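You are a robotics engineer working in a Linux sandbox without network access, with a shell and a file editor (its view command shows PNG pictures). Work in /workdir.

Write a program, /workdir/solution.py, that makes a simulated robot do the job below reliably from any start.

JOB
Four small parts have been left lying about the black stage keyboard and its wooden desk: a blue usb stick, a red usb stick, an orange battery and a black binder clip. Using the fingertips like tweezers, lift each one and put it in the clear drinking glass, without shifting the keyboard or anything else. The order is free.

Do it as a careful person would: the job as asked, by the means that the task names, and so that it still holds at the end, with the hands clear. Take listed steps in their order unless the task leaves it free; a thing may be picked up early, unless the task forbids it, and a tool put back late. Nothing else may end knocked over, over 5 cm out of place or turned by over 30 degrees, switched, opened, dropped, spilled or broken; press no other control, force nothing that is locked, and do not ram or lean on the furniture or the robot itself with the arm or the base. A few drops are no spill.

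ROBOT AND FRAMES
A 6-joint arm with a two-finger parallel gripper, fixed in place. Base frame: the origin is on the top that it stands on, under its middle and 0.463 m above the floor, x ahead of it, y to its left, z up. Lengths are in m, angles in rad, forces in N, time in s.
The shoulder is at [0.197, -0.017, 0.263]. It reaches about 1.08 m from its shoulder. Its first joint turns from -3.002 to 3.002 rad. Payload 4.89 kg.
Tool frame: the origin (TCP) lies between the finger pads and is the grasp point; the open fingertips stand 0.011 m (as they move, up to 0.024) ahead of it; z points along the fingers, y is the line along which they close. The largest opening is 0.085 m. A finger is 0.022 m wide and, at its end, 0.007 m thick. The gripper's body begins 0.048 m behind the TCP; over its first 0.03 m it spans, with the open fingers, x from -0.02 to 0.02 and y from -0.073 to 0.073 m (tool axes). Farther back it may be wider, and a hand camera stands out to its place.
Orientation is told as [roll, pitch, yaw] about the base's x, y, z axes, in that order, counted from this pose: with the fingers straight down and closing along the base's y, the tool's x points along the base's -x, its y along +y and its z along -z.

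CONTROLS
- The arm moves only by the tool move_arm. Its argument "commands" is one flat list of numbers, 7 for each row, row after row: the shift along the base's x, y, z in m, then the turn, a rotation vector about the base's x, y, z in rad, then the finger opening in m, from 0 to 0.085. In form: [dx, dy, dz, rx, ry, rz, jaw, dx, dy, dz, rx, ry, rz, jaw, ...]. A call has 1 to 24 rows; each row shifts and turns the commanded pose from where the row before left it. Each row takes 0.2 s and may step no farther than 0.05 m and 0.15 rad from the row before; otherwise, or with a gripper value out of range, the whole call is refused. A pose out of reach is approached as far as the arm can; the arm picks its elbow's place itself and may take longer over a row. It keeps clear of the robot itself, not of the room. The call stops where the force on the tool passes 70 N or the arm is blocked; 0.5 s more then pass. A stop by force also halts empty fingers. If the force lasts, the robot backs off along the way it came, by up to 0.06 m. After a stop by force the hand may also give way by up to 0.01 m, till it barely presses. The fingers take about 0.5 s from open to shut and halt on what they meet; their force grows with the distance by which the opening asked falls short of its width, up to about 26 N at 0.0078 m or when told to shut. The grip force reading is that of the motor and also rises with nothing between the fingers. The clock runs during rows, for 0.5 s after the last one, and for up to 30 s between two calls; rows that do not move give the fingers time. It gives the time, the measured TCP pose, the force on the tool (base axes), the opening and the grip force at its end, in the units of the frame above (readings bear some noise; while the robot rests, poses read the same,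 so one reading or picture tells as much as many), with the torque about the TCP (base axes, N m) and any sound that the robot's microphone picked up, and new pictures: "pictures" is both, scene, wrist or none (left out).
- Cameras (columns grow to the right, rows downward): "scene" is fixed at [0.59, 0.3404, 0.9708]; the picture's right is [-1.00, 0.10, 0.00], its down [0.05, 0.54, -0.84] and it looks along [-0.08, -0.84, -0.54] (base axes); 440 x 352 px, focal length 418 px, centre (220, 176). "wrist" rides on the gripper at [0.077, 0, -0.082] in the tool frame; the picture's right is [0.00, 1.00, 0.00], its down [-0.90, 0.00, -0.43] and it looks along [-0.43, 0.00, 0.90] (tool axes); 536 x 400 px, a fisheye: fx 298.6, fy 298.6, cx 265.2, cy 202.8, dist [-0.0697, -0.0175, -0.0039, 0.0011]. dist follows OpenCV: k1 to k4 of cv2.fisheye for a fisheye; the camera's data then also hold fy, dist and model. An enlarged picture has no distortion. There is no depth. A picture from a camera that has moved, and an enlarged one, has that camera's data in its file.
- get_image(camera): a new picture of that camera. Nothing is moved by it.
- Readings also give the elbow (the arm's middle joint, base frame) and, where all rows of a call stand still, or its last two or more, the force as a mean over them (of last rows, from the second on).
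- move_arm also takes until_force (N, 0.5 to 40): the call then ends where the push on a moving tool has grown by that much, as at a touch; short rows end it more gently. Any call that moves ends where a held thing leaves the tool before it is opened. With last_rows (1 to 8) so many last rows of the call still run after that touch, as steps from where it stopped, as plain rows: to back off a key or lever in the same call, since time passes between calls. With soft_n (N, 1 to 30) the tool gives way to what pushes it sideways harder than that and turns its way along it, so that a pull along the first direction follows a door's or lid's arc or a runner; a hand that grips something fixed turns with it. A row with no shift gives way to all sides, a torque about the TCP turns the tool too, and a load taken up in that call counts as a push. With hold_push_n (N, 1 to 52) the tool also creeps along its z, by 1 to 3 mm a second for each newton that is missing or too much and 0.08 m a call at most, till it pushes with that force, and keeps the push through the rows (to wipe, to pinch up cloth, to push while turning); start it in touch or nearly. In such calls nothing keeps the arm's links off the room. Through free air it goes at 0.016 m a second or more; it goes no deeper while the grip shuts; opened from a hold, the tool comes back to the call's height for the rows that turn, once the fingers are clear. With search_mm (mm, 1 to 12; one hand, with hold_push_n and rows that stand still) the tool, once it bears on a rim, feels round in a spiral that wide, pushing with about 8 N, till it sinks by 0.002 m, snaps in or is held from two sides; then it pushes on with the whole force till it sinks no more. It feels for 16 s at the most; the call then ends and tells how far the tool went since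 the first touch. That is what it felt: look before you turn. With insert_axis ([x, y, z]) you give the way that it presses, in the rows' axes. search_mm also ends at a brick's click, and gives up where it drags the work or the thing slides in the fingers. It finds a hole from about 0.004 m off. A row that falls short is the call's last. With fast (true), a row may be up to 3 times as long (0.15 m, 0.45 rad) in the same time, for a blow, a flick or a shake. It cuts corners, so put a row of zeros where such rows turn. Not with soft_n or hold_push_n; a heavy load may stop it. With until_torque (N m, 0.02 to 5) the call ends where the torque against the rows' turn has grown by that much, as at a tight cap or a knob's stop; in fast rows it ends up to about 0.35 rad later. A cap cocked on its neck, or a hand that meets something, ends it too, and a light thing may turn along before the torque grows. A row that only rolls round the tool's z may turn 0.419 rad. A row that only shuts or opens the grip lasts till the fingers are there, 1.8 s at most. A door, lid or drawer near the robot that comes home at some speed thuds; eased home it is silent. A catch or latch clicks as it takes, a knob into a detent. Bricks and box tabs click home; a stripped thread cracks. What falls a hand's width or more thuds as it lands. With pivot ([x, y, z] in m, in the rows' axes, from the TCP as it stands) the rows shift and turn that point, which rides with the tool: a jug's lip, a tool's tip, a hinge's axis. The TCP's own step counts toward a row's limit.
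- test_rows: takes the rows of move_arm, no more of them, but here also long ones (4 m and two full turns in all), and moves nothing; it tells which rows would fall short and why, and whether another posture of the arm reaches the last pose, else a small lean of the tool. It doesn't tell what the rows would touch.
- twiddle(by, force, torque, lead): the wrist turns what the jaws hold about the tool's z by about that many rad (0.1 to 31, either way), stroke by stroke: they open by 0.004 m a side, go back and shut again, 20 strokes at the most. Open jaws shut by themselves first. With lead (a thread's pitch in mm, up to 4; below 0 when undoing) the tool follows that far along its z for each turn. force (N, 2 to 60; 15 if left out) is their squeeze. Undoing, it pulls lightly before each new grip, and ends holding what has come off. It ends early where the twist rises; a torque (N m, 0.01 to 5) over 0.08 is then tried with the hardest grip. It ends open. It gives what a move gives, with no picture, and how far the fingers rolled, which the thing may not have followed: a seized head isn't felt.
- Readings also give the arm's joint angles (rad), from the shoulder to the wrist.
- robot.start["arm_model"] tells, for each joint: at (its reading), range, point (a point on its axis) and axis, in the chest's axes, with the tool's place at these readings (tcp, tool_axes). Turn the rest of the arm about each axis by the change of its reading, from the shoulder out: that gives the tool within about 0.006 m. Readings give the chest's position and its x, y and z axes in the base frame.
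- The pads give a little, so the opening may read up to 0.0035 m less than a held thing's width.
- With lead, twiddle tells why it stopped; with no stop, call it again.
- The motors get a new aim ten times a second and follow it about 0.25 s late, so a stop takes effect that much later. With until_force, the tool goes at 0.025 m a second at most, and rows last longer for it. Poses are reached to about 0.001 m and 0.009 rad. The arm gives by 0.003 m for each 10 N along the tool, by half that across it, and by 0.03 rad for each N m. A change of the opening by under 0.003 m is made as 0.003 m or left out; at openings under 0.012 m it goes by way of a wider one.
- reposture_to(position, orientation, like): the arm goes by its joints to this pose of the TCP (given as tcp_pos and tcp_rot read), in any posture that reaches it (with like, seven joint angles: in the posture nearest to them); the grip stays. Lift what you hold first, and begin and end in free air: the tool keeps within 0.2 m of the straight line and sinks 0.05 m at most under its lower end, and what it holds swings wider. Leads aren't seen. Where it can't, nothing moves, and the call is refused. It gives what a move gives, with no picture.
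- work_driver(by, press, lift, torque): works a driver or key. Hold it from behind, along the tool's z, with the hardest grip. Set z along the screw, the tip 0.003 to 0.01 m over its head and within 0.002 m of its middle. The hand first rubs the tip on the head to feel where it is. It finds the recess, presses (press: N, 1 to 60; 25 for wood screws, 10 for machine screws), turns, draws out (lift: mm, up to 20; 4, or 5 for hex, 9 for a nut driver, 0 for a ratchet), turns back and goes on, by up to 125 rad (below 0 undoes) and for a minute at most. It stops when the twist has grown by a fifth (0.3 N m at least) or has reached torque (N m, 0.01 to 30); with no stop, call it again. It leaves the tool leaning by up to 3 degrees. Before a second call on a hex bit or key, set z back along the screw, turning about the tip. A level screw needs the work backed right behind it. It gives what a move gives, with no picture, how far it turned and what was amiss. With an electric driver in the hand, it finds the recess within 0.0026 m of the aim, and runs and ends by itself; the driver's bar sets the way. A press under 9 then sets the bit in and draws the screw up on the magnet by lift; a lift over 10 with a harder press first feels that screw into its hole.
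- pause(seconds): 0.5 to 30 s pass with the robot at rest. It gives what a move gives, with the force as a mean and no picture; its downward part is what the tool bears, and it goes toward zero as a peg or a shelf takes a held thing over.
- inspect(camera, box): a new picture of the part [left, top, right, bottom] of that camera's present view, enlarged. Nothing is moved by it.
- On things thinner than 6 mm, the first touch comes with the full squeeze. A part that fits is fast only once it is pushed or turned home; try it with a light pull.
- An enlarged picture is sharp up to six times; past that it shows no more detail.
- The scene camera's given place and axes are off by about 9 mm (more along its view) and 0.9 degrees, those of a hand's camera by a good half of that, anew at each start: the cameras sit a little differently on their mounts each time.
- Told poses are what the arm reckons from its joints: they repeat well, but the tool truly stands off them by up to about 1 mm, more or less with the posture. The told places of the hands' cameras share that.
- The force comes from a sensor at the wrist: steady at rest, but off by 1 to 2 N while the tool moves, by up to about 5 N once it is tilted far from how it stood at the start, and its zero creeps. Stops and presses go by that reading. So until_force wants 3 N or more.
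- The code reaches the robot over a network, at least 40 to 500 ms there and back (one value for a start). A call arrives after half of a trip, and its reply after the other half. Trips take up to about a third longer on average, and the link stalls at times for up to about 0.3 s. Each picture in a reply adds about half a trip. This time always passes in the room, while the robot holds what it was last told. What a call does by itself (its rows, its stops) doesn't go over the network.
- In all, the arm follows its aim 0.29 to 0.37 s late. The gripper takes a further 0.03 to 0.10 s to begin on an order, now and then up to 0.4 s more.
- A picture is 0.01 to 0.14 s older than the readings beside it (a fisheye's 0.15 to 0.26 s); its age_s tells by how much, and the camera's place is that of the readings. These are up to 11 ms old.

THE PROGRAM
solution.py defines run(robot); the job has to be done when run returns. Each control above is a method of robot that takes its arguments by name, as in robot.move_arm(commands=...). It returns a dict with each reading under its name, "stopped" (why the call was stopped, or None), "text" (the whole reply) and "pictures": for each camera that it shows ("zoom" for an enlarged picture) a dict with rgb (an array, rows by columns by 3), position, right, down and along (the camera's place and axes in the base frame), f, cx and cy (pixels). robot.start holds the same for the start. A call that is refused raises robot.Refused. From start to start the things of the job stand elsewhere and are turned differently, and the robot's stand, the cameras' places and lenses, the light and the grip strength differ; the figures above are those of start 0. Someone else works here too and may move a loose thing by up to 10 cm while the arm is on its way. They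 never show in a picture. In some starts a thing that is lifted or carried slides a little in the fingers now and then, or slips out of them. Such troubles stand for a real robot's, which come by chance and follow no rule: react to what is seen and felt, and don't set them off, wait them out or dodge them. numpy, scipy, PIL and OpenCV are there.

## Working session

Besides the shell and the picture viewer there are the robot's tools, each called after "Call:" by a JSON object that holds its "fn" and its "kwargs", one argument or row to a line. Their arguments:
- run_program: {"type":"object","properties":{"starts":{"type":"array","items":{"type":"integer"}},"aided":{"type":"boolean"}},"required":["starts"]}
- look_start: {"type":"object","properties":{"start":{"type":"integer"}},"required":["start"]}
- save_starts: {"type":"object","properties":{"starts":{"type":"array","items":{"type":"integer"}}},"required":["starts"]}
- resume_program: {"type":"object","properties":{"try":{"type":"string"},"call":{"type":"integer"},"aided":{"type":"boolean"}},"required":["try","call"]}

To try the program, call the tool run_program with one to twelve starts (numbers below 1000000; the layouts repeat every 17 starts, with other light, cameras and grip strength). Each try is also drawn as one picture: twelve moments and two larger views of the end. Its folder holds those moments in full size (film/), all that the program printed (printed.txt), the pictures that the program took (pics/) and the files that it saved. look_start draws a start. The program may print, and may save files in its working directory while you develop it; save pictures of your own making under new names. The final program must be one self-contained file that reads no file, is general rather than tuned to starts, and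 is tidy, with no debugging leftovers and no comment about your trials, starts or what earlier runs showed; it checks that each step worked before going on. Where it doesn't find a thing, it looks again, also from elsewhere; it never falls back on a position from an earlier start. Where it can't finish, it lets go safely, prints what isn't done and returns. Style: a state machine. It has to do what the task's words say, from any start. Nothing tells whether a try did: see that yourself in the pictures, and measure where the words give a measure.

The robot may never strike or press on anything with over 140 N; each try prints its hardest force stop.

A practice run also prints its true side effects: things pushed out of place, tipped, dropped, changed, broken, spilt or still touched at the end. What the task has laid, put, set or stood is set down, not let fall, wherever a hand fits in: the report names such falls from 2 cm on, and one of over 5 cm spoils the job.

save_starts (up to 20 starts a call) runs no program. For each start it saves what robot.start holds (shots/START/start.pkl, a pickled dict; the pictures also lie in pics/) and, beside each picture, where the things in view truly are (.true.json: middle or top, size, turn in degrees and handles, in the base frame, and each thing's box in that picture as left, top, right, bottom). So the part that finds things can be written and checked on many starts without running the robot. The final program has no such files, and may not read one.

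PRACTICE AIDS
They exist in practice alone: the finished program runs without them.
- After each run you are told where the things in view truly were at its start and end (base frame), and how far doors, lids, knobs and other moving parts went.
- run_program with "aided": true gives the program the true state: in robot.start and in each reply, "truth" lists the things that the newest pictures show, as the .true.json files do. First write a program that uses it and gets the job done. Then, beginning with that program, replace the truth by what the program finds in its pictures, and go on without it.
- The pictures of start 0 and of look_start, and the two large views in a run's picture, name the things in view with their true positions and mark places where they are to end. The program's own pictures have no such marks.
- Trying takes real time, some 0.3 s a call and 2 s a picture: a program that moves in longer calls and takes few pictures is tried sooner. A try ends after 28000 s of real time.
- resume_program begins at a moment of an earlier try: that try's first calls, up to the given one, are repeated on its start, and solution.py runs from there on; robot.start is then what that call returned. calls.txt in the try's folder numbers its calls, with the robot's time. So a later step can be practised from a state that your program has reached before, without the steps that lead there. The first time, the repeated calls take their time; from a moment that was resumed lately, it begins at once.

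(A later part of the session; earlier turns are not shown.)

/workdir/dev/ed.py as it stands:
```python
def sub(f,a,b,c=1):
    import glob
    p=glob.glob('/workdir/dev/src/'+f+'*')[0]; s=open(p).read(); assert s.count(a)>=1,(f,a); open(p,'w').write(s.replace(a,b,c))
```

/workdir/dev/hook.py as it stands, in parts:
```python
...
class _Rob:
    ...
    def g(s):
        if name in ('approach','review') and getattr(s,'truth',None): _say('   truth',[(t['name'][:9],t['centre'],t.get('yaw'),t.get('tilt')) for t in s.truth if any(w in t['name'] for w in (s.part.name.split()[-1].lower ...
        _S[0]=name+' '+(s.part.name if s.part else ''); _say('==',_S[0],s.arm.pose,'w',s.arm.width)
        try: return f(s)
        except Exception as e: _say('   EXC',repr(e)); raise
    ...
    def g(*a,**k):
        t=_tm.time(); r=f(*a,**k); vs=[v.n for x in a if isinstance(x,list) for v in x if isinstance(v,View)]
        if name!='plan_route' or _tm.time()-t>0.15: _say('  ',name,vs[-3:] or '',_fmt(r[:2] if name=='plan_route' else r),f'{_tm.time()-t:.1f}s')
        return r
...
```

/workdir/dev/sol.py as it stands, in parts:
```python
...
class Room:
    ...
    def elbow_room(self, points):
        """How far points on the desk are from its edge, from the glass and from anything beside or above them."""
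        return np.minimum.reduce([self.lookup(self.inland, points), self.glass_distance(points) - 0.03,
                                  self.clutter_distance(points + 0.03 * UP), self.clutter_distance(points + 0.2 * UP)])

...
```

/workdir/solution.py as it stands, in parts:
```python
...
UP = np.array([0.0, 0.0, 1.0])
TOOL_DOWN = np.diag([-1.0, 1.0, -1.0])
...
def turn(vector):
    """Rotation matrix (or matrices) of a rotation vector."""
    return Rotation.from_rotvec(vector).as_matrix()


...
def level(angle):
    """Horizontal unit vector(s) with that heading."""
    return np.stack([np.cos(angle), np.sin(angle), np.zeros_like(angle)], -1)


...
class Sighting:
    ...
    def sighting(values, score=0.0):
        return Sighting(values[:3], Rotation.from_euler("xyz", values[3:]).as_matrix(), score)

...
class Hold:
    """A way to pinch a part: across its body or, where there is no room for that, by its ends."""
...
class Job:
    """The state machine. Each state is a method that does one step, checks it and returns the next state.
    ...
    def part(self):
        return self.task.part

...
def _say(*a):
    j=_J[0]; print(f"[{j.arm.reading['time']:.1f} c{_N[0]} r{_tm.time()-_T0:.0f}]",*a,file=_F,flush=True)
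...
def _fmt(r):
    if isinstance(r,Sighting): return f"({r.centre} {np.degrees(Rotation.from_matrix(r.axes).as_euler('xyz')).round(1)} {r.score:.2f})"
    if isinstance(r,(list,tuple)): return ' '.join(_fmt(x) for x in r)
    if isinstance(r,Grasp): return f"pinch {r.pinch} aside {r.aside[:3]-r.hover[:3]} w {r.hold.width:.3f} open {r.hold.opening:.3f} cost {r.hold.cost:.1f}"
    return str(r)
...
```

```bash
cd /workdir/dev && sed -n 1,290p src/e_job.py
```

```text
# ---------------------------------------------------------------- the robot

class Arm:
    """The robot, moved by poses, and its hand camera."""

    def __init__(self, robot):
        self.robot = robot
        self.reading = robot.start
        self.jaw = JAW_OPEN
        self.mount = np.zeros(6)
        self.held = None        # the corners of the held part in the tool frame

    @property
    def width(self):
        return max(self.reading["grip_width"], 0.0)

    @property
    def pose(self):
        axes = Rotation.from_euler("xyz", self.reading["tcp_rot"]).as_matrix() @ TOOL_DOWN
        pose = pose_of(self.reading["tcp_pos"], axes)
        wound = self.reading["joint angles"][0] - self.reading["joint angles"][-1]
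        pose[5] = wound + wrap(pose[5] - wound)
        return pose

    @property
    def spheres(self):
        """Spheres in the tool frame that cover the hand and what it holds."""
        if self.held is None:
            return hand_spheres(max(self.width, self.jaw))
        return np.r_[hand_spheres(self.width), np.c_[self.held, np.zeros(len(self.held))]]

    def off_by(self, pose):
        return np.linalg.norm((self.pose - pose)[:3])

    def follow(self, goals, step=0.04, **options):
        """Moves through the poses in straight lines and comes to rest; tells whether nothing stopped it."""
        poses = [self.pose]
        for goal in goals:
            change = goal - poses[-1]
            angle = np.linalg.norm(change[3:5]) + abs(change[5])
            count = int(max(np.linalg.norm(change[:3]) / step, angle / min(0.14, 5 * step))) + 1
            poses += list(np.linspace(poses[-1], goal, count + 1)[1:])
        poses = np.array(poses + poses[-1:] * 2)
        axes = tool_axes(poses)
        turns = Rotation.from_matrix(axes[1:] @ np.swapaxes(axes[:-1], 1, 2)).as_rotvec()
        rows = np.c_[np.diff(poses[:, :3], axis=0), turns, np.full(len(turns), self.jaw)]
        for batch in np.array_split(rows, -(-len(rows) // 24)):
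            self.reading = self.robot.move_arm(commands=batch.ravel().tolist(), **options)
            if self.reading["stopped"] or "out of reach" in self.reading["text"]:
                return False
        return True

    def feel(self, goal, step=0.005):
        """A slow straight move that ends at a touch felt twice in one place; tells whether there was none."""
        stops = []
        while not self.follow([goal], step, until_force=3.0):
            if len(stops) == 2 or any(self.off_by(stop) < 0.003 for stop in stops):
                return False
            stops.append(self.pose)
        return True

    def grip(self, jaw):
        self.jaw = jaw
        self.reading = self.robot.move_arm(commands=([0.0] * 6 + [float(jaw)]) * 4)

    def picture(self):
        view = View(self.robot.get_image(camera="wrist")["pictures"]["wrist"], self.pose, self.width, self.mount)
        if self.held is not None:
            view.hide(self.held, 0.004)
        return view

    def enlarged(self, view, target, half):
        """An enlarged picture of what lies within half of the target in the present view."""
        radius = half * view.focal[0] / np.linalg.norm(target - view.origin)
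        middle = np.clip(view.project(target), 20, view.size - 20)
        box = np.r_[np.maximum(middle - radius, 0), np.minimum(middle + radius, view.size - 1)]
        reply = self.robot.inspect(camera="wrist", box=[int(edge) for edge in box])
        return View(reply["pictures"]["zoom"], view.pose, view.jaw, self.mount)


def ring_pose(azimuth, radius, height, lean=0.0, spin=0.0):
    """A pose on a circle about the base, with the fingers leaning outward."""
    return np.r_[radius * level(azimuth) + height * UP, lean * level(azimuth - np.pi / 2)[:2], azimuth - spin]


# ---------------------------------------------------------------- the job

class Task:
    """What is known about one part, and how its handling has gone."""

    def __init__(self, part):
        self.part = part
        self.setbacks = 0
        self.outcome = None
        self.let_go_over_glass = False
        self.leads = []         # rough sightings to be followed up
        self.note(None)

    def note(self, place):
        """Notes the part's last known place; any search begins afresh from there."""
        self.place, self.rounds, self.lookouts, self.duds = place, 0, [], []


class Job:
    """The state machine. Each state is a method that does one step, checks it and returns the next state.

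    survey -> gauge -> choose -> aim -> pinch -> carry -> insert -> confirm -> choose ... -> finish
    A part that isn't where it should be is looked for by review and search; one that can't go into the glass
    as it is held goes by set_down. A step that fails raises Setback, which leads to recover.
    """
    TRIES = 16
    LIKELY, CERTAIN = 1.2, 1.7      # scores, in multiples of a part's least score
    SLANTS = [(0.0, 0.0), (0.8, 0.8), (0.8, -0.8)]      # tangent and bearing of the view in each round of a search
    GLASS_SLANTS = [0.0, -0.45, 0.45]                   # tangents of the views into the glass

    def __init__(self, robot):
        self.robot, self.arm = robot, Arm(robot)
        self.room = None
        self.gauged = False
        self.tasks = [Task(part) for part in PARTS]
        self.task = self.overhead = Task(None)      # stands for the steps that serve no single part
        self.sighting = self.grasp = self.inside = None
        self.doubted = None     # a place of the glass that has to be seen again from above
        self.way_out = []

    @property
    def part(self):
        return self.task.part

    def run(self):
        state = self.survey
        while state is not None:
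            try:
                state = state()
            except (Setback, self.robot.Refused) as reason:
                print(f"{state.__name__}: {reason}")
                if self.room is not None and getattr(reason, "pose", None) is not None:
                    self.room.shunned.append(reason.pose)
                self.task.setbacks += 1
                state = self.recover if self.task.setbacks < self.TRIES + 4 else self.give_up
        for task in self.tasks:
            print(f"{task.part.name}: {task.outcome or 'NOT DONE'}")

    # -- steps that several states share

    def let_go(self):
        """Notes that the part has left the fingers."""
        self.arm.held = None
        self.task.note(self.arm.pose[:3])
        self.task.let_go_over_glass = self.room.from_glass_axis(self.task.place) < GLASS_RADIUS + 0.02

    def check_hold(self):
        if self.arm.held is not None and self.arm.width < 0.004:
            self.let_go()
            raise Setback(f"the {self.part.name} slipped out of the fingers")

    def move(self, goals, step):
        arrived = self.arm.follow(goals, step)
        if arrived and self.arm.off_by(goals[-1]) > 0.002:
            arrived = self.arm.follow(goals[-1:], 0.005) and self.arm.off_by(goals[-1]) < 0.004
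        self.check_hold()
        if not arrived:
            raise Setback("the hand didn't get where it should", goals[-1])

    def travel(self, goal):
        carrying = self.arm.held is not None
        self.move(plan_route(self.room, self.arm.pose, goal, self.arm.spheres, carrying), 0.025 if carrying else 0.04)

    def withdraw(self):
        """Takes the hand back up the way it came down."""
        goals, self.way_out = self.way_out, self.way_out[-1:]
        if goals:
            self.move(goals, 0.015)
        self.way_out = []

    def look(self, target, distance, direction=UP, yaw=None):
        self.travel(plan_view(self.room, self.arm.pose, target, distance, direction, self.arm.spheres, yaw))
        return self.arm.picture()

    def desk_quarters(self):
        points = self.room.open_desk()
        corners = cv2.boxPoints(cv2.minAreaRect(points[:, :2].astype(np.float32)))
        corners = corners[np.argsort(heading(corners))]
        return np.c_[(corners + corners.mean(0)) / 2, np.full(4, self.room.desk)]

    def update_glass(self, views, around, half):
        """Looks for the glass in the views; tells whether it was there."""
        room = self.room
        grid = patch(np.r_[around[:2], room.desk + GLASS_HEIGHT], half + 0.045, 0.0015)
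        on_desk = (room.lookup(room.inland, grid) > 0.005) & (room.lookup(room.raised, grid) < 0.5)
        rim = find_rim(views, grid, on_desk, room.glass)
        if rim is not None:
            room.glass = rim
        return rim is not None

    def search_glass(self):
        targets = list(self.desk_quarters()) if self.room.glass is None else [self.room.glass, *self.desk_quarters()]
        for direction in (UP, UP - 0.6 * level(heading(self.room.middle))):
            for target in targets:
                if self.update_glass([self.look(target, 0.3, direction)], target, 0.16):
                    return
        raise Setback("the glass isn't to be seen")

    def spot_outside_glass(self, task, views, around, half):
        """Rough sightings of the part on the desk or the keyboard, best first."""
        room, part = self.room, task.part
        if part.colour:
            grid = room.surface(patch(around, half, 0.002)) + 0.003 * UP
            allowed = room.lookup(room.work, grid)
        else:
            grid = patch(np.r_[around[:2], room.desk + part.body[2] / 2], min(half, 0.3), 0.001)
            allowed = room.lookup(room.work, grid) & (room.lookup(room.heights, grid) < room.desk + 0.03)
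        leads = []
        for lead in spot(part, views, grid, 3, allowed & ~room.over_glass(grid)):
            failures = sum(np.linalg.norm(lead.centre - dud) < 0.025 for dud in task.duds)
            if lead.score > part.least_score * min(1 + 0.35 * failures, self.CERTAIN):
                leads.append(lead)
        return leads[:2]

    def look_for_leads(self, place):
        """Looks for the part near a place that is in view."""
        self.task.leads = self.spot_outside_glass(self.task, [self.arm.enlarged(self.arm.picture(), place, 0.08)],
                                                  place, 0.08)

    def evidence_in_glass(self, slant=0.0):
        """Looks into the glass and tells how clearly the part shows there, in multiples of its least score."""
        part, room = self.part, self.room
        floor = room.glass - (GLASS_HEIGHT - GLASS_FLOOR) * UP
        direction = UP + slant * level(heading(floor) + np.pi / 2)
        view = self.look(floor, 0.22, direction)
        if not self.update_glass([view], room.glass, 0.12):
            self.search_glass()
        if np.linalg.norm((room.glass - floor)[:2]) > 0.02:
            floor = room.glass - (GLASS_HEIGHT - GLASS_FLOOR) * UP
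            view = self.look(floor, 0.22, direction)
        grid = patch(floor + (0.015 if part.colour else part.body[2] / 2) * UP, 0.06, 0.0008)
        best = spot(part, [self.arm.enlarged(view, floor, 0.06)], grid, 1, room.over_glass(grid))[0]
        return best.score / part.least_score

    def bare_spot(self, axes):
        """The poses at travelling height and at the desk over a free place, for a hand leaning like these axes."""
        room, spheres = self.room, self.arm.spheres
        points = room.open_desk()[::11]
        free = room.elbow_room(points)
        for task in self.tasks:
            if task is not self.task and task.outcome is None and task.place is not None:
                free = np.minimum(free, np.linalg.norm((points - task.place)[:, :2], axis=1) - 0.03)
        reach = (spheres[:, 3] - spheres[:, :3] @ axes[2]).max()
        turned = turn(np.outer(np.arange(6) * np.pi / 3, UP)) @ axes
        lows = in_joint_range(shifted(pose_of(np.zeros((6, 3)), turned), points[:, None] + reach * UP))
        highs = shifted(lows, (room.travel_height + 0.003 - room.desk) * UP)
        cost = strain(room, np.array([lows, highs]), spheres[spheres[:, 2] < -0.02]).max(0)
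        cost += effort(self.arm.pose, highs) - 20 * np.minimum(free, 0.055)[:, None]
        best = np.unravel_index(cost.argmin(), cost.shape)
        return highs[best], lows[best]

    def touch_down(self, axes):
        """Lowers the hand over a free place on the desk until it, or what it holds, touches."""
        high, low = self.bare_spot(axes)
        self.travel(high)
        self.update_glass([self.arm.picture()], high, 0.12)
        if self.room.glass_distance(low[:3]) < 0.06:
            raise Setback("the glass has been moved into the way")
        self.way_out = [high]
        early = not self.arm.feel(shifted(low, 0.007 * UP))
        return not early and not self.arm.feel(shifted(low, -0.007 * UP), 0.001)

    # -- the states

    def survey(self):
        """Looks at the place from many sides, calibrates the camera, maps the room and spots the things."""
        arm, scene = self.arm, self.robot.start["pictures"]["scene"]
        origin, ray = np.array(scene["position"]), np.array(scene["along"])
        azimuth = heading(origin + ray * (0.3 - origin[2]) / ray[2])
        clear_of_post = max(heading(arm.pose), POST_SWING + 0.85)
        self.move([ring_pose(clear_of_post, 0.52, height) for height in (arm.pose[2], SURVEY_HEIGHT)], 0.04)
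        views, close_ups = [], []
        for stop in np.arange(max(azimuth - 0.7, POST_SWING + 0.45), azimuth + 0.75, 0.25):
            azimuths = np.linspace(heading(arm.pose), stop, 4)[1:]
            self.move([ring_pose(each, 0.54, SURVEY_HEIGHT, 0.1) for each in azimuths], 0.04)
            views.append(arm.picture())
        self.map_room(views, close_ups)
        self.room.travel_height = SURVEY_HEIGHT - 0.025
        first, last = np.percentile(heading(self.room.grid[self.room.work]), (0.5, 99.5))
        for count, each in enumerate(np.arange(last - 0.08, first + 0.05, -0.14)):
            pose = ring_pose(each, 0.62 + 0.06 * (count % 2), SURVEY_HEIGHT + 0.07, 0.44, 2.9)
            if strain(self.room, pose, arm.spheres) < BLOCKED:
                self.travel(pose)
                views.append(arm.picture())
        for target, spin in zip(self.desk_quarters(), (2.2, 1.1, 0.0, -0.9)):
```

```bash
cd /workdir/dev && sed -n 291,530p src/e_job.py
```

```text
            distance = SURVEY_HEIGHT + 0.09 - target[2]
            views.append(self.look(target, distance, yaw=heading(target) - spin))
            close_ups.append(arm.enlarged(views[-1], target, 0.15))
        self.map_room(views, close_ups)
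        room = self.room
        if not self.update_glass(views, room.middle, 0.33):
            self.search_glass()
        room.flatten(room.glass, GLASS_RADIUS + 0.015, GLASS_HEIGHT + 0.02)
        for task in self.tasks:
            if task.part.colour:
                task.leads = self.spot_outside_glass(task, views, room.middle, 0.4)
            else:
                task.leads = self.spot_outside_glass(task, close_ups, room.open_desk().mean(0), 0.3)
            for lead in task.leads[:1]:
                task.note(lead.centre)
                if lead.centre[2] < room.desk + 0.03:
                    room.flatten(lead.centre, 0.04, 0.025)
        room.build()
        return self.gauge

    def map_room(self, views, close_ups):
        self.arm.mount = calibrate(views)
        for view in views + close_ups:
            view.correct(self.arm.mount)
        self.room = Room(point_cloud(views))

    def gauge(self):
        """Touches the bare desk once, which ties the camera's heights to those of the fingertips."""
        arm, room = self.arm, self.room
        arm.grip(0.018)
        if not self.touch_down(TOOL_DOWN):
            raise Setback("the desk wasn't felt where it was seen")
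        near = room.cloud[(np.abs(room.cloud - arm.pose[:3] * [1, 1, 0] - room.desk * UP) < [0.06, 0.06, 0.004]).all(1)]
        felt = arm.pose[2] - tip_reach(arm.width)
        error = np.median(near[:, 2]) - felt
        arm.mount = arm.mount + error * np.r_[TOOL_Z_IN_CAMERA, 0.0, 0.0, 0.0]
        room.desk = felt
        room.glass[2] = felt + GLASS_HEIGHT
        self.withdraw()
        self.gauged = True
        return self.choose

    def choose(self):
        """Takes the next part; one that keeps failing waits until the others have had their turn."""
        waiting = [task for task in self.tasks if task.outcome is None and task.setbacks < self.TRIES]
        if not waiting:
            self.task = self.overhead
            return self.finish
        self.task = min(waiting, key=lambda task: task.setbacks // 4)
        return self.aim if self.task.leads else self.search

    def search(self):
        """Looks for the part from the next lookout; when there is none left, in the glass."""
        task = self.task
        if not task.lookouts:
            return self.review
        target, direction = task.lookouts.pop(0)
        self.arm.jaw = JAW_OPEN
        view = self.look(target, 0.27, direction)
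        self.update_glass([view], self.room.glass, 0.12)
        task.leads = self.spot_outside_glass(task, [self.arm.enlarged(view, target, 0.15)], target, 0.18)
        return self.aim if task.leads else self.search

    def aim(self):
        """Measures the part from two close views and brings the open fingers above it."""
        arm, room, task = self.arm, self.room, self.task
        sighting = task.leads.pop(0)
        grasp = plan_grasp(room, arm.pose, task.part, sighting)
        for _ in range(3):
            arm.jaw, close_ups = min(grasp.hold.opening + 0.016, JAW_OPEN), []
            for pose in (grasp.aside, grasp.hover):
                self.travel(pose)
                view = arm.picture()
                self.update_glass([view], room.glass, 0.12)
                close_ups.append(arm.enlarged(view, sighting.centre, 0.06))
            rough, sighting = sighting, measure(task.part, close_ups, sighting, room.desk)
            if sighting is None:
                task.duds.append(rough.centre)
                raise Setback(f"the {task.part.name} isn't where it was thought to be", grasp.pinch)
            if room.over_glass(sighting.centre):
                return self.tick_off
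            task.note(sighting.centre)
            task.leads, task.let_go_over_glass = [], False
            grasp = plan_grasp(room, arm.pose, task.part, sighting, like=grasp.pinch)
            if np.linalg.norm((grasp.hover - arm.pose) / [1, 1, 1, 20, 20, 20]) < 0.025:
                self.sighting, self.grasp = sighting, grasp
                arm.jaw = grasp.hold.opening
                self.travel(grasp.hover)
                return self.approach
        raise Setback(f"the {task.part.name} can't be measured", grasp.pinch)

    def approach(self):
        """Goes down to just short of the part, and makes sure on the way that it is still there."""
        arm, part, grasp, sighting = self.arm, self.part, self.grasp, self.sighting
        self.way_out, self.task.leads = [grasp.hover], [sighting]
        if not arm.feel(grasp.above(0.028)):
            raise Setback("something is in the way of the hand", grasp.pinch)
        if not still_there(part, arm.enlarged(arm.picture(), sighting.centre, 0.06), sighting):
            self.task.leads = []
            raise Setback(f"the {part.name} has been moved", grasp.pinch)
        if not arm.feel(grasp.above(0.004), 0.004):
            raise Setback("something is in the way of the fingers", grasp.pinch)
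        return self.pinch if grasp.hold.pull is None else self.drag

    def drag(self):
        """Presses the shut fingertips lightly on a part that can't be pinched where it is, and draws it away."""
        arm, grasp, task = self.arm, self.grasp, self.task
        if arm.feel(grasp.above(-0.004), 0.001):
            raise Setback(f"the {task.part.name} wasn't felt under the fingertips", grasp.pinch)
        start = shifted(arm.pose, -0.001 * UP)
        arm.follow([start, shifted(start, grasp.hold.pull)], 0.004, until_force=15.0)
        way = (arm.pose - start)[:3]
        self.way_out = [shifted(arm.pose, 0.004 * UP), shifted(grasp.hover, way)]
        self.withdraw()
        task.note(self.sighting.centre + way)
        self.look_for_leads(task.place)
        task.setbacks += 1
        self.room.shunned.append(grasp.pinch)
        return self.choose

    def pinch(self):
        """Closes the fingers on the part and lifts it."""
        arm, part, grasp = self.arm, self.part, self.grasp
        if not arm.feel(grasp.pinch, 0.001):
            arm.follow([shifted(arm.pose, 0.0015 * UP)])
        arm.grip(0.0)
        if abs(arm.width - grasp.hold.width) > 0.0035:
            arm.grip(grasp.hold.opening)
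            raise Setback(f"the fingers didn't close on the {part.name} as they should", grasp.pinch)
        self.task.leads = []
        arm.held = (grasp.hold.corners - arm.pose[:3]) @ tool_axes(arm.pose)
        arm.held[:, 1] -= (arm.held[:, 1].min() + arm.held[:, 1].max()) / 2
        self.way_out = [shifted(arm.pose, 0.008 * UP), grasp.hover]
        self.withdraw()
        return self.set_down if grasp.hold.by_ends else self.carry

    def carry(self):
        """Brings the part above the glass, and makes sure of the glass's place from there."""
        arm, room = self.arm, self.room
        for _ in range(4):
            expected = room.glass
            above, inside = plan_insertion(room, arm.pose, arm.width, arm.held)
            self.travel(above)
            if not self.update_glass([arm.picture()], expected, 0.12):
                self.search_glass()
            elif np.linalg.norm(room.glass - expected) < 0.006:
                self.way_out = [shifted(above, room.glass - expected)]
                self.inside = shifted(inside, room.glass - expected)
                self.move(self.way_out, 0.01)
                return self.insert
        raise Setback("the glass's place is unsure")

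    def insert(self):
        """Lowers the part into the glass, checks that it is well inside, and lets go."""
        arm, room = self.arm, self.room
        if not arm.feel(self.inside, 0.003):
            self.move([shifted(arm.pose, 0.003 * UP)], 0.003)
        self.check_hold()
        if placed(arm.pose, arm.held)[:, 2].mean() > room.glass[2] - 0.012:
            raise Setback(f"the {self.part.name} met something before it was inside the glass", self.inside)
        seen_again = self.doubted is not None and np.linalg.norm(room.glass - self.doubted) < 0.006
        if not seen_again and not rim_surrounds_hand(arm.picture(), room.glass):
            self.doubted = room.glass
            raise Setback("the glass isn't seen around the fingers")
        self.check_hold()
        self.doubted = None
        arm.grip(arm.width + RELEASE_PLAY)
        self.let_go()
        self.withdraw()
        return self.confirm

    def confirm(self):
        """Looks into the glass for the part that was let go there."""
        seen = any(self.evidence_in_glass(slant) > self.LIKELY for slant in self.GLASS_SLANTS)
        return self.tick_off if seen else self.review

    def review(self):
        """Looks into the glass for a missing part; unless it shows there, a new round of the search begins."""
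        task, room = self.task, self.room
        if self.evidence_in_glass(self.GLASS_SLANTS[max(task.rounds - 1, 0)]) > (self.LIKELY if task.rounds else self.CERTAIN):
            return self.tick_off
        if task.rounds == len(self.SLANTS):
            task.outcome = "UNSURE, let go over the glass but not seen since" if task.let_go_over_glass else "NOT FOUND"
            return self.choose
        slant, bearing = self.SLANTS[task.rounds]
        direction = UP - slant * level(heading(room.middle) + bearing)
        region = room.work & (bool(task.part.colour) | (room.heights < room.desk + 0.03))
        targets = room.lookouts(region, room.middle if task.place is None else task.place)
        task.lookouts, task.rounds = [(target, direction) for target in targets], task.rounds + 1
        return self.search

    def tick_off(self):
        self.task.outcome = "in the glass"
        return self.choose

    def recover(self):
        """Gets the hand back into free air and decides how to go on."""
        self.withdraw()
        if self.arm.held is not None:
            return self.carry if self.task.setbacks % 2 and not self.grasp.hold.by_ends else self.set_down
        if not self.gauged:
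            return self.survey if self.room is None or self.room.glass is None else self.gauge
        return self.choose

    def set_down(self):
        """Lays the held part on a free place on the desk, to be taken afresh."""
        arm = self.arm
        self.touch_down(tool_axes(self.grasp.pinch))
        self.check_hold()
        middle = placed(arm.pose, arm.held).mean(0)
        arm.grip(arm.width + 0.008)
        self.let_go()
        self.withdraw()
        self.look_for_leads(middle)
        self.task.setbacks += 1
        return self.choose

    def finish(self):
        """Takes the hand well clear of everything."""
        self.travel(ring_pose(heading(self.room.glass), 0.52, 0.62))
        return None

    def give_up(self):
        """Lets go of anything held, on what lies below, and raises the hand."""
        start = self.arm.pose
        if self.arm.held is not None:
            self.arm.feel(np.r_[start[:2], self.room.desk, start[3:]])
            self.arm.grip(self.arm.width + RELEASE_PLAY)
        self.arm.follow([start] + self.way_out, 0.015)
        return None


def run(robot):
    Job(robot).run()
```

```bash
cd /workdir/dev && python - <<'E'
from ed import sub
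sub('d',"- room.elbow_room(top)\n","- room.elbow_room(top[None])\n")
E
cat build.py t33.py o2.py inject.py hook.py story.py; python t33.py
```

```text
import glob, sys, os
here=os.path.dirname(os.path.abspath(__file__))
src=''.join(open(f).read() for f in sorted(glob.glob(here+'/src/*.py'))).rstrip()+'\n'
open(here+'/sol.py','w').write(src)
if len(sys.argv)>1:
    extra=''.join('\n'+open(here+'/'+f+'.py').read() for f in sys.argv[2:]) if sys.argv[1]=='dev' else ''
    open(here+'/../solution.py','w').write(src+(open(here+'/hook.py').read()+extra if sys.argv[1]=='dev' else ''))
from o2 import *
import re
def getroom(run):
    D=load(run); room=Room(D['cloud']); room.desk=D['desk']
    tr=open(glob.glob(f'/workdir/runs/{run}*')[0]+'/trace.txt').read()
    room.glass=np.median([[float(x) for x in p.split()] for p in re.findall(r'find_rim \[[\d, ]+\] \[([^\]]+)\]',tr)],0)
    return room
if __name__=='__main__':
  for run,k,p,yaw,roll in (('019_start46',3,(0.6104,-0.4501,0.306),-81,0),('018_start26',2,(0.601,-0.4115,0.311),110,90),('018_start32',3,(0.586,-0.396,0.306),42,0),('018_start24',2,(0.512,-0.484,0.306),163,0),('019_start41',2,(0.545,-0.625,0.306),40,0)):
    room=getroom(run); s=Sighting(np.array(p),turn(np.radians(yaw)*UP)@turn([np.radians(roll),0,0]),1); t0=time.time()
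    try:
        g=plan_grasp(room,ring_pose(-0.8,0.6,0.5),PARTS[k],s); sp=hand_spheres(g.hold.opening)
        print(run,g.pinch,'w',g.hold.width,round(g.hold.opening,3),round(g.hold.cost,1),g.hold.pull,'finger gap',(room.clutter_distance(placed(g.pinch,sp))-sp[:,3]).min().round(4),obscured(room,g.hover,s.centre),obscured(room,g.aside,s.centre),round(time.time()-t0,1))
    except Setback as e: print(run,e)
import subprocess, sys, os, glob, pickle, time
subprocess.run([sys.executable,'/workdir/dev/build.py'])
import numpy as np, cv2, sol
from sol import *
from mont import mont
np.set_printoptions(suppress=True,linewidth=200,precision=4)
def load(n):
    d=glob.glob(f'/workdir/runs/{n}*')[0]
    return pickle.load(open(d+'/log2.pkl','rb'))
def mk(e,m=None): return View(e['pic'],e['pose'],e['w'],e['mount'] if m is None else m)
def draw(v,pts,col=(0,255,0),img=None):
    img=v.rgb.copy() if img is None else img
    for p in v.project(np.array(pts)): cv2.circle(img,tuple(int(x) for x in np.clip(p,-9999,9999)),1,col,-1)
    return img
def dim(v,img=None):
    img=v.rgb.copy() if img is None else img
    c,_=cv2.findContours(v.clear,cv2.RETR_LIST,cv2.CHAIN_APPROX_NONE); cv2.drawContours(img,c,-1,(255,0,255),1); return img

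# ---- dev: drop parts at random during the carry
_rng=[None]; _dropped={}
_ga=_Rob.__getattr__
def _ga2(s,n):
    f=_ga(s,n)
    if n!='move_arm': return f
    def g(**k):
        j=_J[0]
        if _rng[0] is None: _rng[0]=np.random.default_rng(int(abs(s.start['pictures']['scene']['position'][0])*1e6)+_SEED)
        rows=np.reshape(k['commands'],(-1,7))
        if _S[0].startswith('carry') and j.arm.held is not None and len(rows)>6 and _dropped.get(j.part,0)<_DROPS[j.part.name[:3]]:
            _dropped[j.part]=_dropped.get(j.part,0)+1
            at=_rng[0].integers(1,len(rows)-2); rows=rows[:at+2].copy(); rows[at:,6]=j.arm.width+0.01
            f(commands=rows.ravel().tolist()); rep=f(commands=[0.0]*28); _say('   INJECT drop at',rep['tcp_pos'])
            return dict(rep,stopped='injected')
        return f(**k)
    return g
_Rob.__getattr__=_ga2
_SEED=1; _DROPS=dict(bin=1,bat=3,blu=3,red=3)


# ---- dev hook
import pickle as _pk, time as _tm, traceback as _tb, functools as _ft
_LOG=[]; _F=open('trace.txt','w'); _J=[None]; _T0=_tm.time()
np.set_printoptions(suppress=True,precision=4,linewidth=220)
def _say(*a):
    j=_J[0]; print(f"[{j.arm.reading['time']:.1f} c{_N[0]} r{_tm.time()-_T0:.0f}]",*a,file=_F,flush=True)
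_N=[0]; _CMD=[]; _S=['']
class _Rob:
    def __init__(s,r): s.r=r; s.start=r.start; s.Refused=r.Refused; s.cmd=np.array(r.start['tcp_pos'])
    def __getattr__(s,n):
        def f(**k):
            rep=getattr(s.r,n)(**k); _N[0]+=1
            for x in rep['text'].split('\n'):
                if any(w in x for w in ('heard','out of reach','stopped','left the')): _say('   !!',x[:150])
            if n=='move_arm':
                rows=np.reshape(k['commands'],(-1,7)); 
                if rep['stopped']: s.cmd=np.array(rep['tcp_pos'])
                else:
                    s.cmd=s.cmd+rows[:,:3].sum(0); _CMD.append(np.r_[np.array(rep['tcp_pos'])-s.cmd,np.abs(rows[-1,:6]).sum()==0])
            if rep.get('truth'): _J[0].truth=rep['truth']
            return rep
        return f
_vi=View.__init__
def _init(s,pic,pose,jaw,mount):
    _vi(s,pic,pose,jaw,mount); s.n=len(_LOG); _LOG.append(dict(tag=_S[0],pic=pic,pose=pose,w=jaw,mount=mount.copy(),call=_N[0],truth=getattr(_J[0],'truth',None)))
View.__init__=_init
def _state(name):
    f=getattr(Job,name)
    @_ft.wraps(f)
    def g(s):
        if name in ('approach','review') and getattr(s,'truth',None): _say('   truth',[(t['name'][:9],t['centre'],t.get('yaw'),t.get('tilt')) for t in s.truth if any(w in t['name'] for w in (s.part.name.split()[-1].lower(),'glass'))])
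        _S[0]=name+' '+(s.part.name if s.part else ''); _say('==',_S[0],s.arm.pose,'w',s.arm.width)
        try: return f(s)
        except Exception as e: _say('   EXC',repr(e)); raise
    setattr(Job,name,g)
for _n in 'survey gauge choose search aim approach drag pinch carry insert confirm review tick_off recover set_down finish give_up'.split(): _state(_n)
def _fmt(r):
    if isinstance(r,Sighting): return f"({r.centre} {np.degrees(Rotation.from_matrix(r.axes).as_euler('xyz')).round(1)} {r.score:.2f})"
    if isinstance(r,(list,tuple)): return ' '.join(_fmt(x) for x in r)
    if isinstance(r,Grasp): return f"pinch {r.pinch} aside {r.aside[:3]-r.hover[:3]} w {r.hold.width:.3f} open {r.hold.opening:.3f} cost {r.hold.cost:.1f} pull {r.hold.pull}"
    return str(r)
def _trace(name):
    f=globals()[name]
    def g(*a,**k):
        t=_tm.time(); r=f(*a,**k); vs=[v.n for x in a if isinstance(x,list) for v in x if isinstance(v,View)]
        if name!='plan_route' or _tm.time()-t>0.15: _say('  ',name,vs[-3:] or '',_fmt(r[:2] if name=='plan_route' else r),f'{_tm.time()-t:.1f}s')
        return r
    globals()[name]=g
for _n in 'still_there rim_surrounds_hand calibrate spot measure find_rim plan_grasp plan_insertion plan_view plan_route'.split(): _trace(_n)
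_feel=Arm.feel
def _feel2(s,goal,step=0.005):
    r=_feel(s,goal,step); _say('   feel',r,'err mm',(1000*(s.pose-goal)).round(1),'z',round(s.pose[2],4),'F',s.reading['ft_force']); return r
Arm.feel=_feel2
_grip=Arm.grip
def _grip2(s,jaw):
    _grip(s,jaw); _say('   grip',round(jaw,4),'->',s.width,'F',s.reading['finger_force'],s.reading['ft_force'])
Arm.grip=_grip2
def run(robot):
    j=_J[0]=Job(_Rob(robot))
    try: j.run()
    except Exception: _tb.print_exc(); _tb.print_exc(file=_F)
    _say('end',j.arm.mount*1000,j.room.desk if j.room else None)
    _pk.dump(dict(log=_LOG,cmd=_CMD,cloud=j.room.cloud.astype(np.float32) if j.room else None,desk=j.room.desk if j.room else None),open('log2.pkl','wb'))
# compact story of each run: states, setbacks, grasp kinds
import sys,glob,re,os
for d in sorted(sum((glob.glob(f'/workdir/runs/{a}*') for a in sys.argv[1:]),[])):
    if not os.path.exists(d+'/trace.txt'): continue
    out=[]; last=''; n=0; g=''
    for l in open(d+'/trace.txt'):
        c=re.match(r'\[[\d.]+ c(\d+)',l); c=c[1] if c else ''
        if '== search' in l: n+=1
        elif '== aim' in l or '== tick_off' in l or '== review' in l:
            if n: out.append(f's{n}'); n=0
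            p=l.split('== ')[1].split()[1][:3]
            if p!=last: out.append('\n   '+p.upper()+':'); last=p
            if '== tick_off' in l: out.append('OK')
        elif 'plan_grasp' in l: g=l
        elif '== drag' in l: out.append('DRAG')
        elif '== approach' in l:
            v=[float(x) for x in g.split('[')[2].split(']')[0].split()]; w,o,k=re.search(r'w ([\d.]+) open ([\d.]+) cost ([\d.]+)',g).groups()
            out.append(f"P({v[0]:.2f},{v[1]:.2f},{v[2]:.2f} l{(v[3]**2+v[4]**2)**.5:.1f}"+(f" w{w[3:]}/{o[3:]}" if float(k)>0 or w=='0.008' else '')+')')
        elif 'INJECT' in l: out.append('drop')
        elif 'EXC' in l:
            m=l.split('(',1)[1]
            if 'slipped' in m:
                if out and out[-1]!='drop': out.append(f'<SLIP c{c}>')
            else: out.append('<'+re.sub(r'the |binder clip|battery|blue USB stick|red USB stick|["\'),]|array.*','',m).strip()[:28]+f' c{c}>')
        elif '== set_down' in l: out.append('setdown')
        elif 'Traceback' in l: out.append('CRASH')
        elif 'heard' in l and 'thud' not in l: out.append('<'+l.split('heard:')[1].strip()+f' c{c}>')
    print(os.path.basename(d),' '.join(out))
019_start46 [ 0.6002 -0.4439  0.338  -0.5585 -0.4189  1.5708] w 0.0 0.0 2.0 [-0.0495  0.0495  0.    ] finger gap 0.0043 False False 2.9
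018_start26 [ 0.5899 -0.4103  0.3344 -0.1191 -0.4891 -1.2217] w 0.008 0.022 0.0 None finger gap 0.0073 False False 0.3
018_start32 no room for the hand at the red USB stick
018_start24 [ 0.5089 -0.4892  0.3366  0.2715 -0.074  -3.927 ] w 0.0 0.0 2.1 [-0.0383 -0.0924  0.    ] finger gap 0.0143 False False 2.8
019_start41 [ 0.5441 -0.6257  0.3288  0.1795 -0.2139  0.6981] w 0.018 0.032 0.0 None finger gap 0.0048 False False 0.1
```

```bash
cd /workdir/dev && cat t21.py t32.py; timeout 550 python t21.py 015_start28 100
```

```text
# coverage of the grasp planner over the desk
from o2 import *
import re
run=sys.argv[1]; N=int(sys.argv[2]); D=load(run); room=Room(D['cloud']); room.desk=D['desk']
tr=open(glob.glob(f'/workdir/runs/{run}*')[0]+'/trace.txt').read()
room.glass=np.array([float(x) for x in re.findall(r'find_rim \[[\d, ]+\] \[([^\]]+)\]',tr)[-1].split()])
rng=np.random.default_rng(0); pts=room.open_desk(); img=np.zeros(room.heights.shape+(3,),np.uint8)
img[:]=np.clip((room.heights-room.desk)*1200+60,0,255)[...,None]*room.work[...,None]
over=(room.field[:,:,48:70].min(2)==0); img[over]=img[over]//2+np.array([0,0,60],np.uint8)
img=cv2.resize(img,None,fx=5,fy=5,interpolation=cv2.INTER_NEAREST)
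def px(p): c=(p-room.corner)[:2]/room.CELL*5+2; return (int(c[1]),int(c[0]))
cv2.circle(img,px(room.glass),int(0.041/0.004*5),(255,255,0),1)
t0=time.time(); stats={}
for i in range(N):
    part=PARTS[(1,2,2,0)[i%4]]
    while 1:
        if i%3==0: p=room.glass+level(rng.uniform(0,7))*rng.uniform(0.043,0.075)
        else: p=pts[rng.integers(len(pts))].copy()
        p[2]=room.desk+part.body[2]/2
        s=Sighting(p,turn(rng.uniform(0,7)*UP),1); c=s.place(np.r_[part.corners(),part.corners()*[0,1,1]])
        if np.linalg.norm((c-room.glass)[:,:2],axis=1).min()>0.037 and room.lookup(room.inland,p)>0 and p[0]-p[1]<1.25 and np.abs(room.lookup(room.heights,c)-room.desk).max()<0.008: break
    try:
        g=plan_grasp(room,ring_pose(-0.8,0.6,0.5),part,s); lean=np.linalg.norm(g.pinch[3:5])
        roll=np.degrees(np.arcsin(abs(tool_axes(g.pinch)[2,1])))
        k='roll' if roll>10 else 'ends' if g.hold.by_ends else 'skew' if g.hold.opening-g.hold.width>0.0145 else 'plain'
    except Setback: k='none'
    stats[k]=stats.get(k,0)+1
    col=dict(roll=(255,128,0),ends=(0,200,255),skew=(255,0,255),plain=(0,255,0),none=(255,0,0))[k]
    cv2.line(img,px(s.place(np.array([-.02,0,0]))),px(s.place(np.array([.03,0,0]))),col,2)
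print(stats,(time.time()-t0)/N)
cv2.imwrite('/workdir/pics/a.png',img[...,::-1])
from o2 import *
ims=[]
for run in sys.argv[1:]:
    D=load(run); room=Room(D['cloud']); 
    u,v=np.meshgrid(np.arange(-.32,.26,.0015),np.arange(.95,.52,-.0015)); P=np.stack([(u+v)/2**.5,(u-v)/2**.5,0*u+room.desk+0.005],-1)
    d=room.clutter_distance(P); im=np.zeros(u.shape+(3,),np.uint8); im[...,1]=np.clip(d/0.03*160,0,160)*room.lookup(room.work,P); im[d<0.002]=(255,0,0)
    ims.append(im)
mont(ims,'/workdir/pics/a.png',3,labels=sys.argv[1:])
{'roll': 6, 'plain': 83, 'ends': 8, 'none': 1, 'skew': 2} 0.320532763004303
```

```bash
cd /workdir/dev && python - <<'E'
import re
s=open('t21.py').read()
s=s.replace("k='roll' if roll>10","k='drag' if g.hold.pull is not None else 'roll' if roll>10").replace("col=dict(","col=dict(drag=(255,255,0),")
open('t21.py','w').write(s)
E
timeout 550 python t21.py 018_start32 200
```

```text
{'plain': 148, 'none': 25, 'roll': 13, 'ends': 2, 'drag': 11, 'skew': 1} 0.7027795326709747
```

View /workdir/pics/a.png

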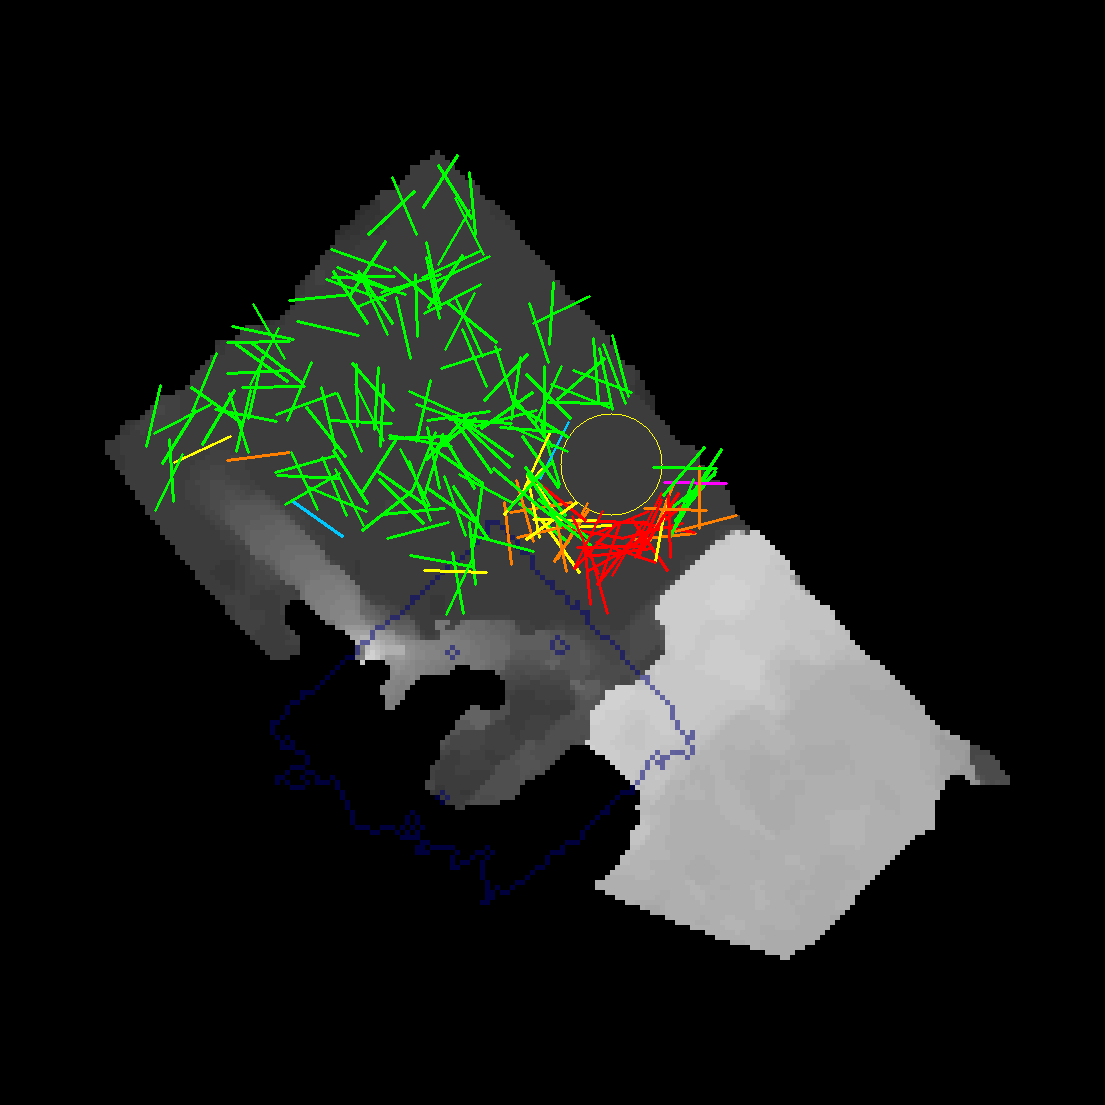

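```bash
cd /workdir/dev && cat > forcedrag.py <<'E'

# ---- dev: prefer a drag once per part, to try it out
_dragged=set(); _drags=drags
def drags(room, top):
    j=_J[0]
    if j.part in _dragged or not j.part.name.endswith('stick'):
        yield from _drags(room, top); return
    got=list(_drags(room, top))
    if not got:
        pulls=level(np.arange(16)*np.pi/8)*0.06
        track=top+pulls*np.linspace(0.25,1,8)[:,None,None]
        k=room.elbow_room(track).min(0).argmax()
        got=[Hold(top,turn(yaw*UP)@TOOL_DOWN,0.0,0.0,top[None],2.0,pull=pulls[k]) for yaw in np.arange(8)*np.pi/4]
    for h in got:
        h.cost-=6; yield h
_dr=Job.drag
@_ft.wraps(_dr)
def _dr2(s):
    _dragged.add(s.part); _say('   before',s.sighting.centre,s.grasp.hold.pull); r=_dr(s); _say('   after',s.task.place,[_fmt(x) for x in s.task.leads]); return r
Job.drag=_dr2
_DROPS=dict(bin=0,bat=0,blu=1,red=1)
E
python build.py dev inject forcedrag; python -c "import ast;ast.parse(open('/workdir/solution.py').read())"
```

```text
(no output)
```

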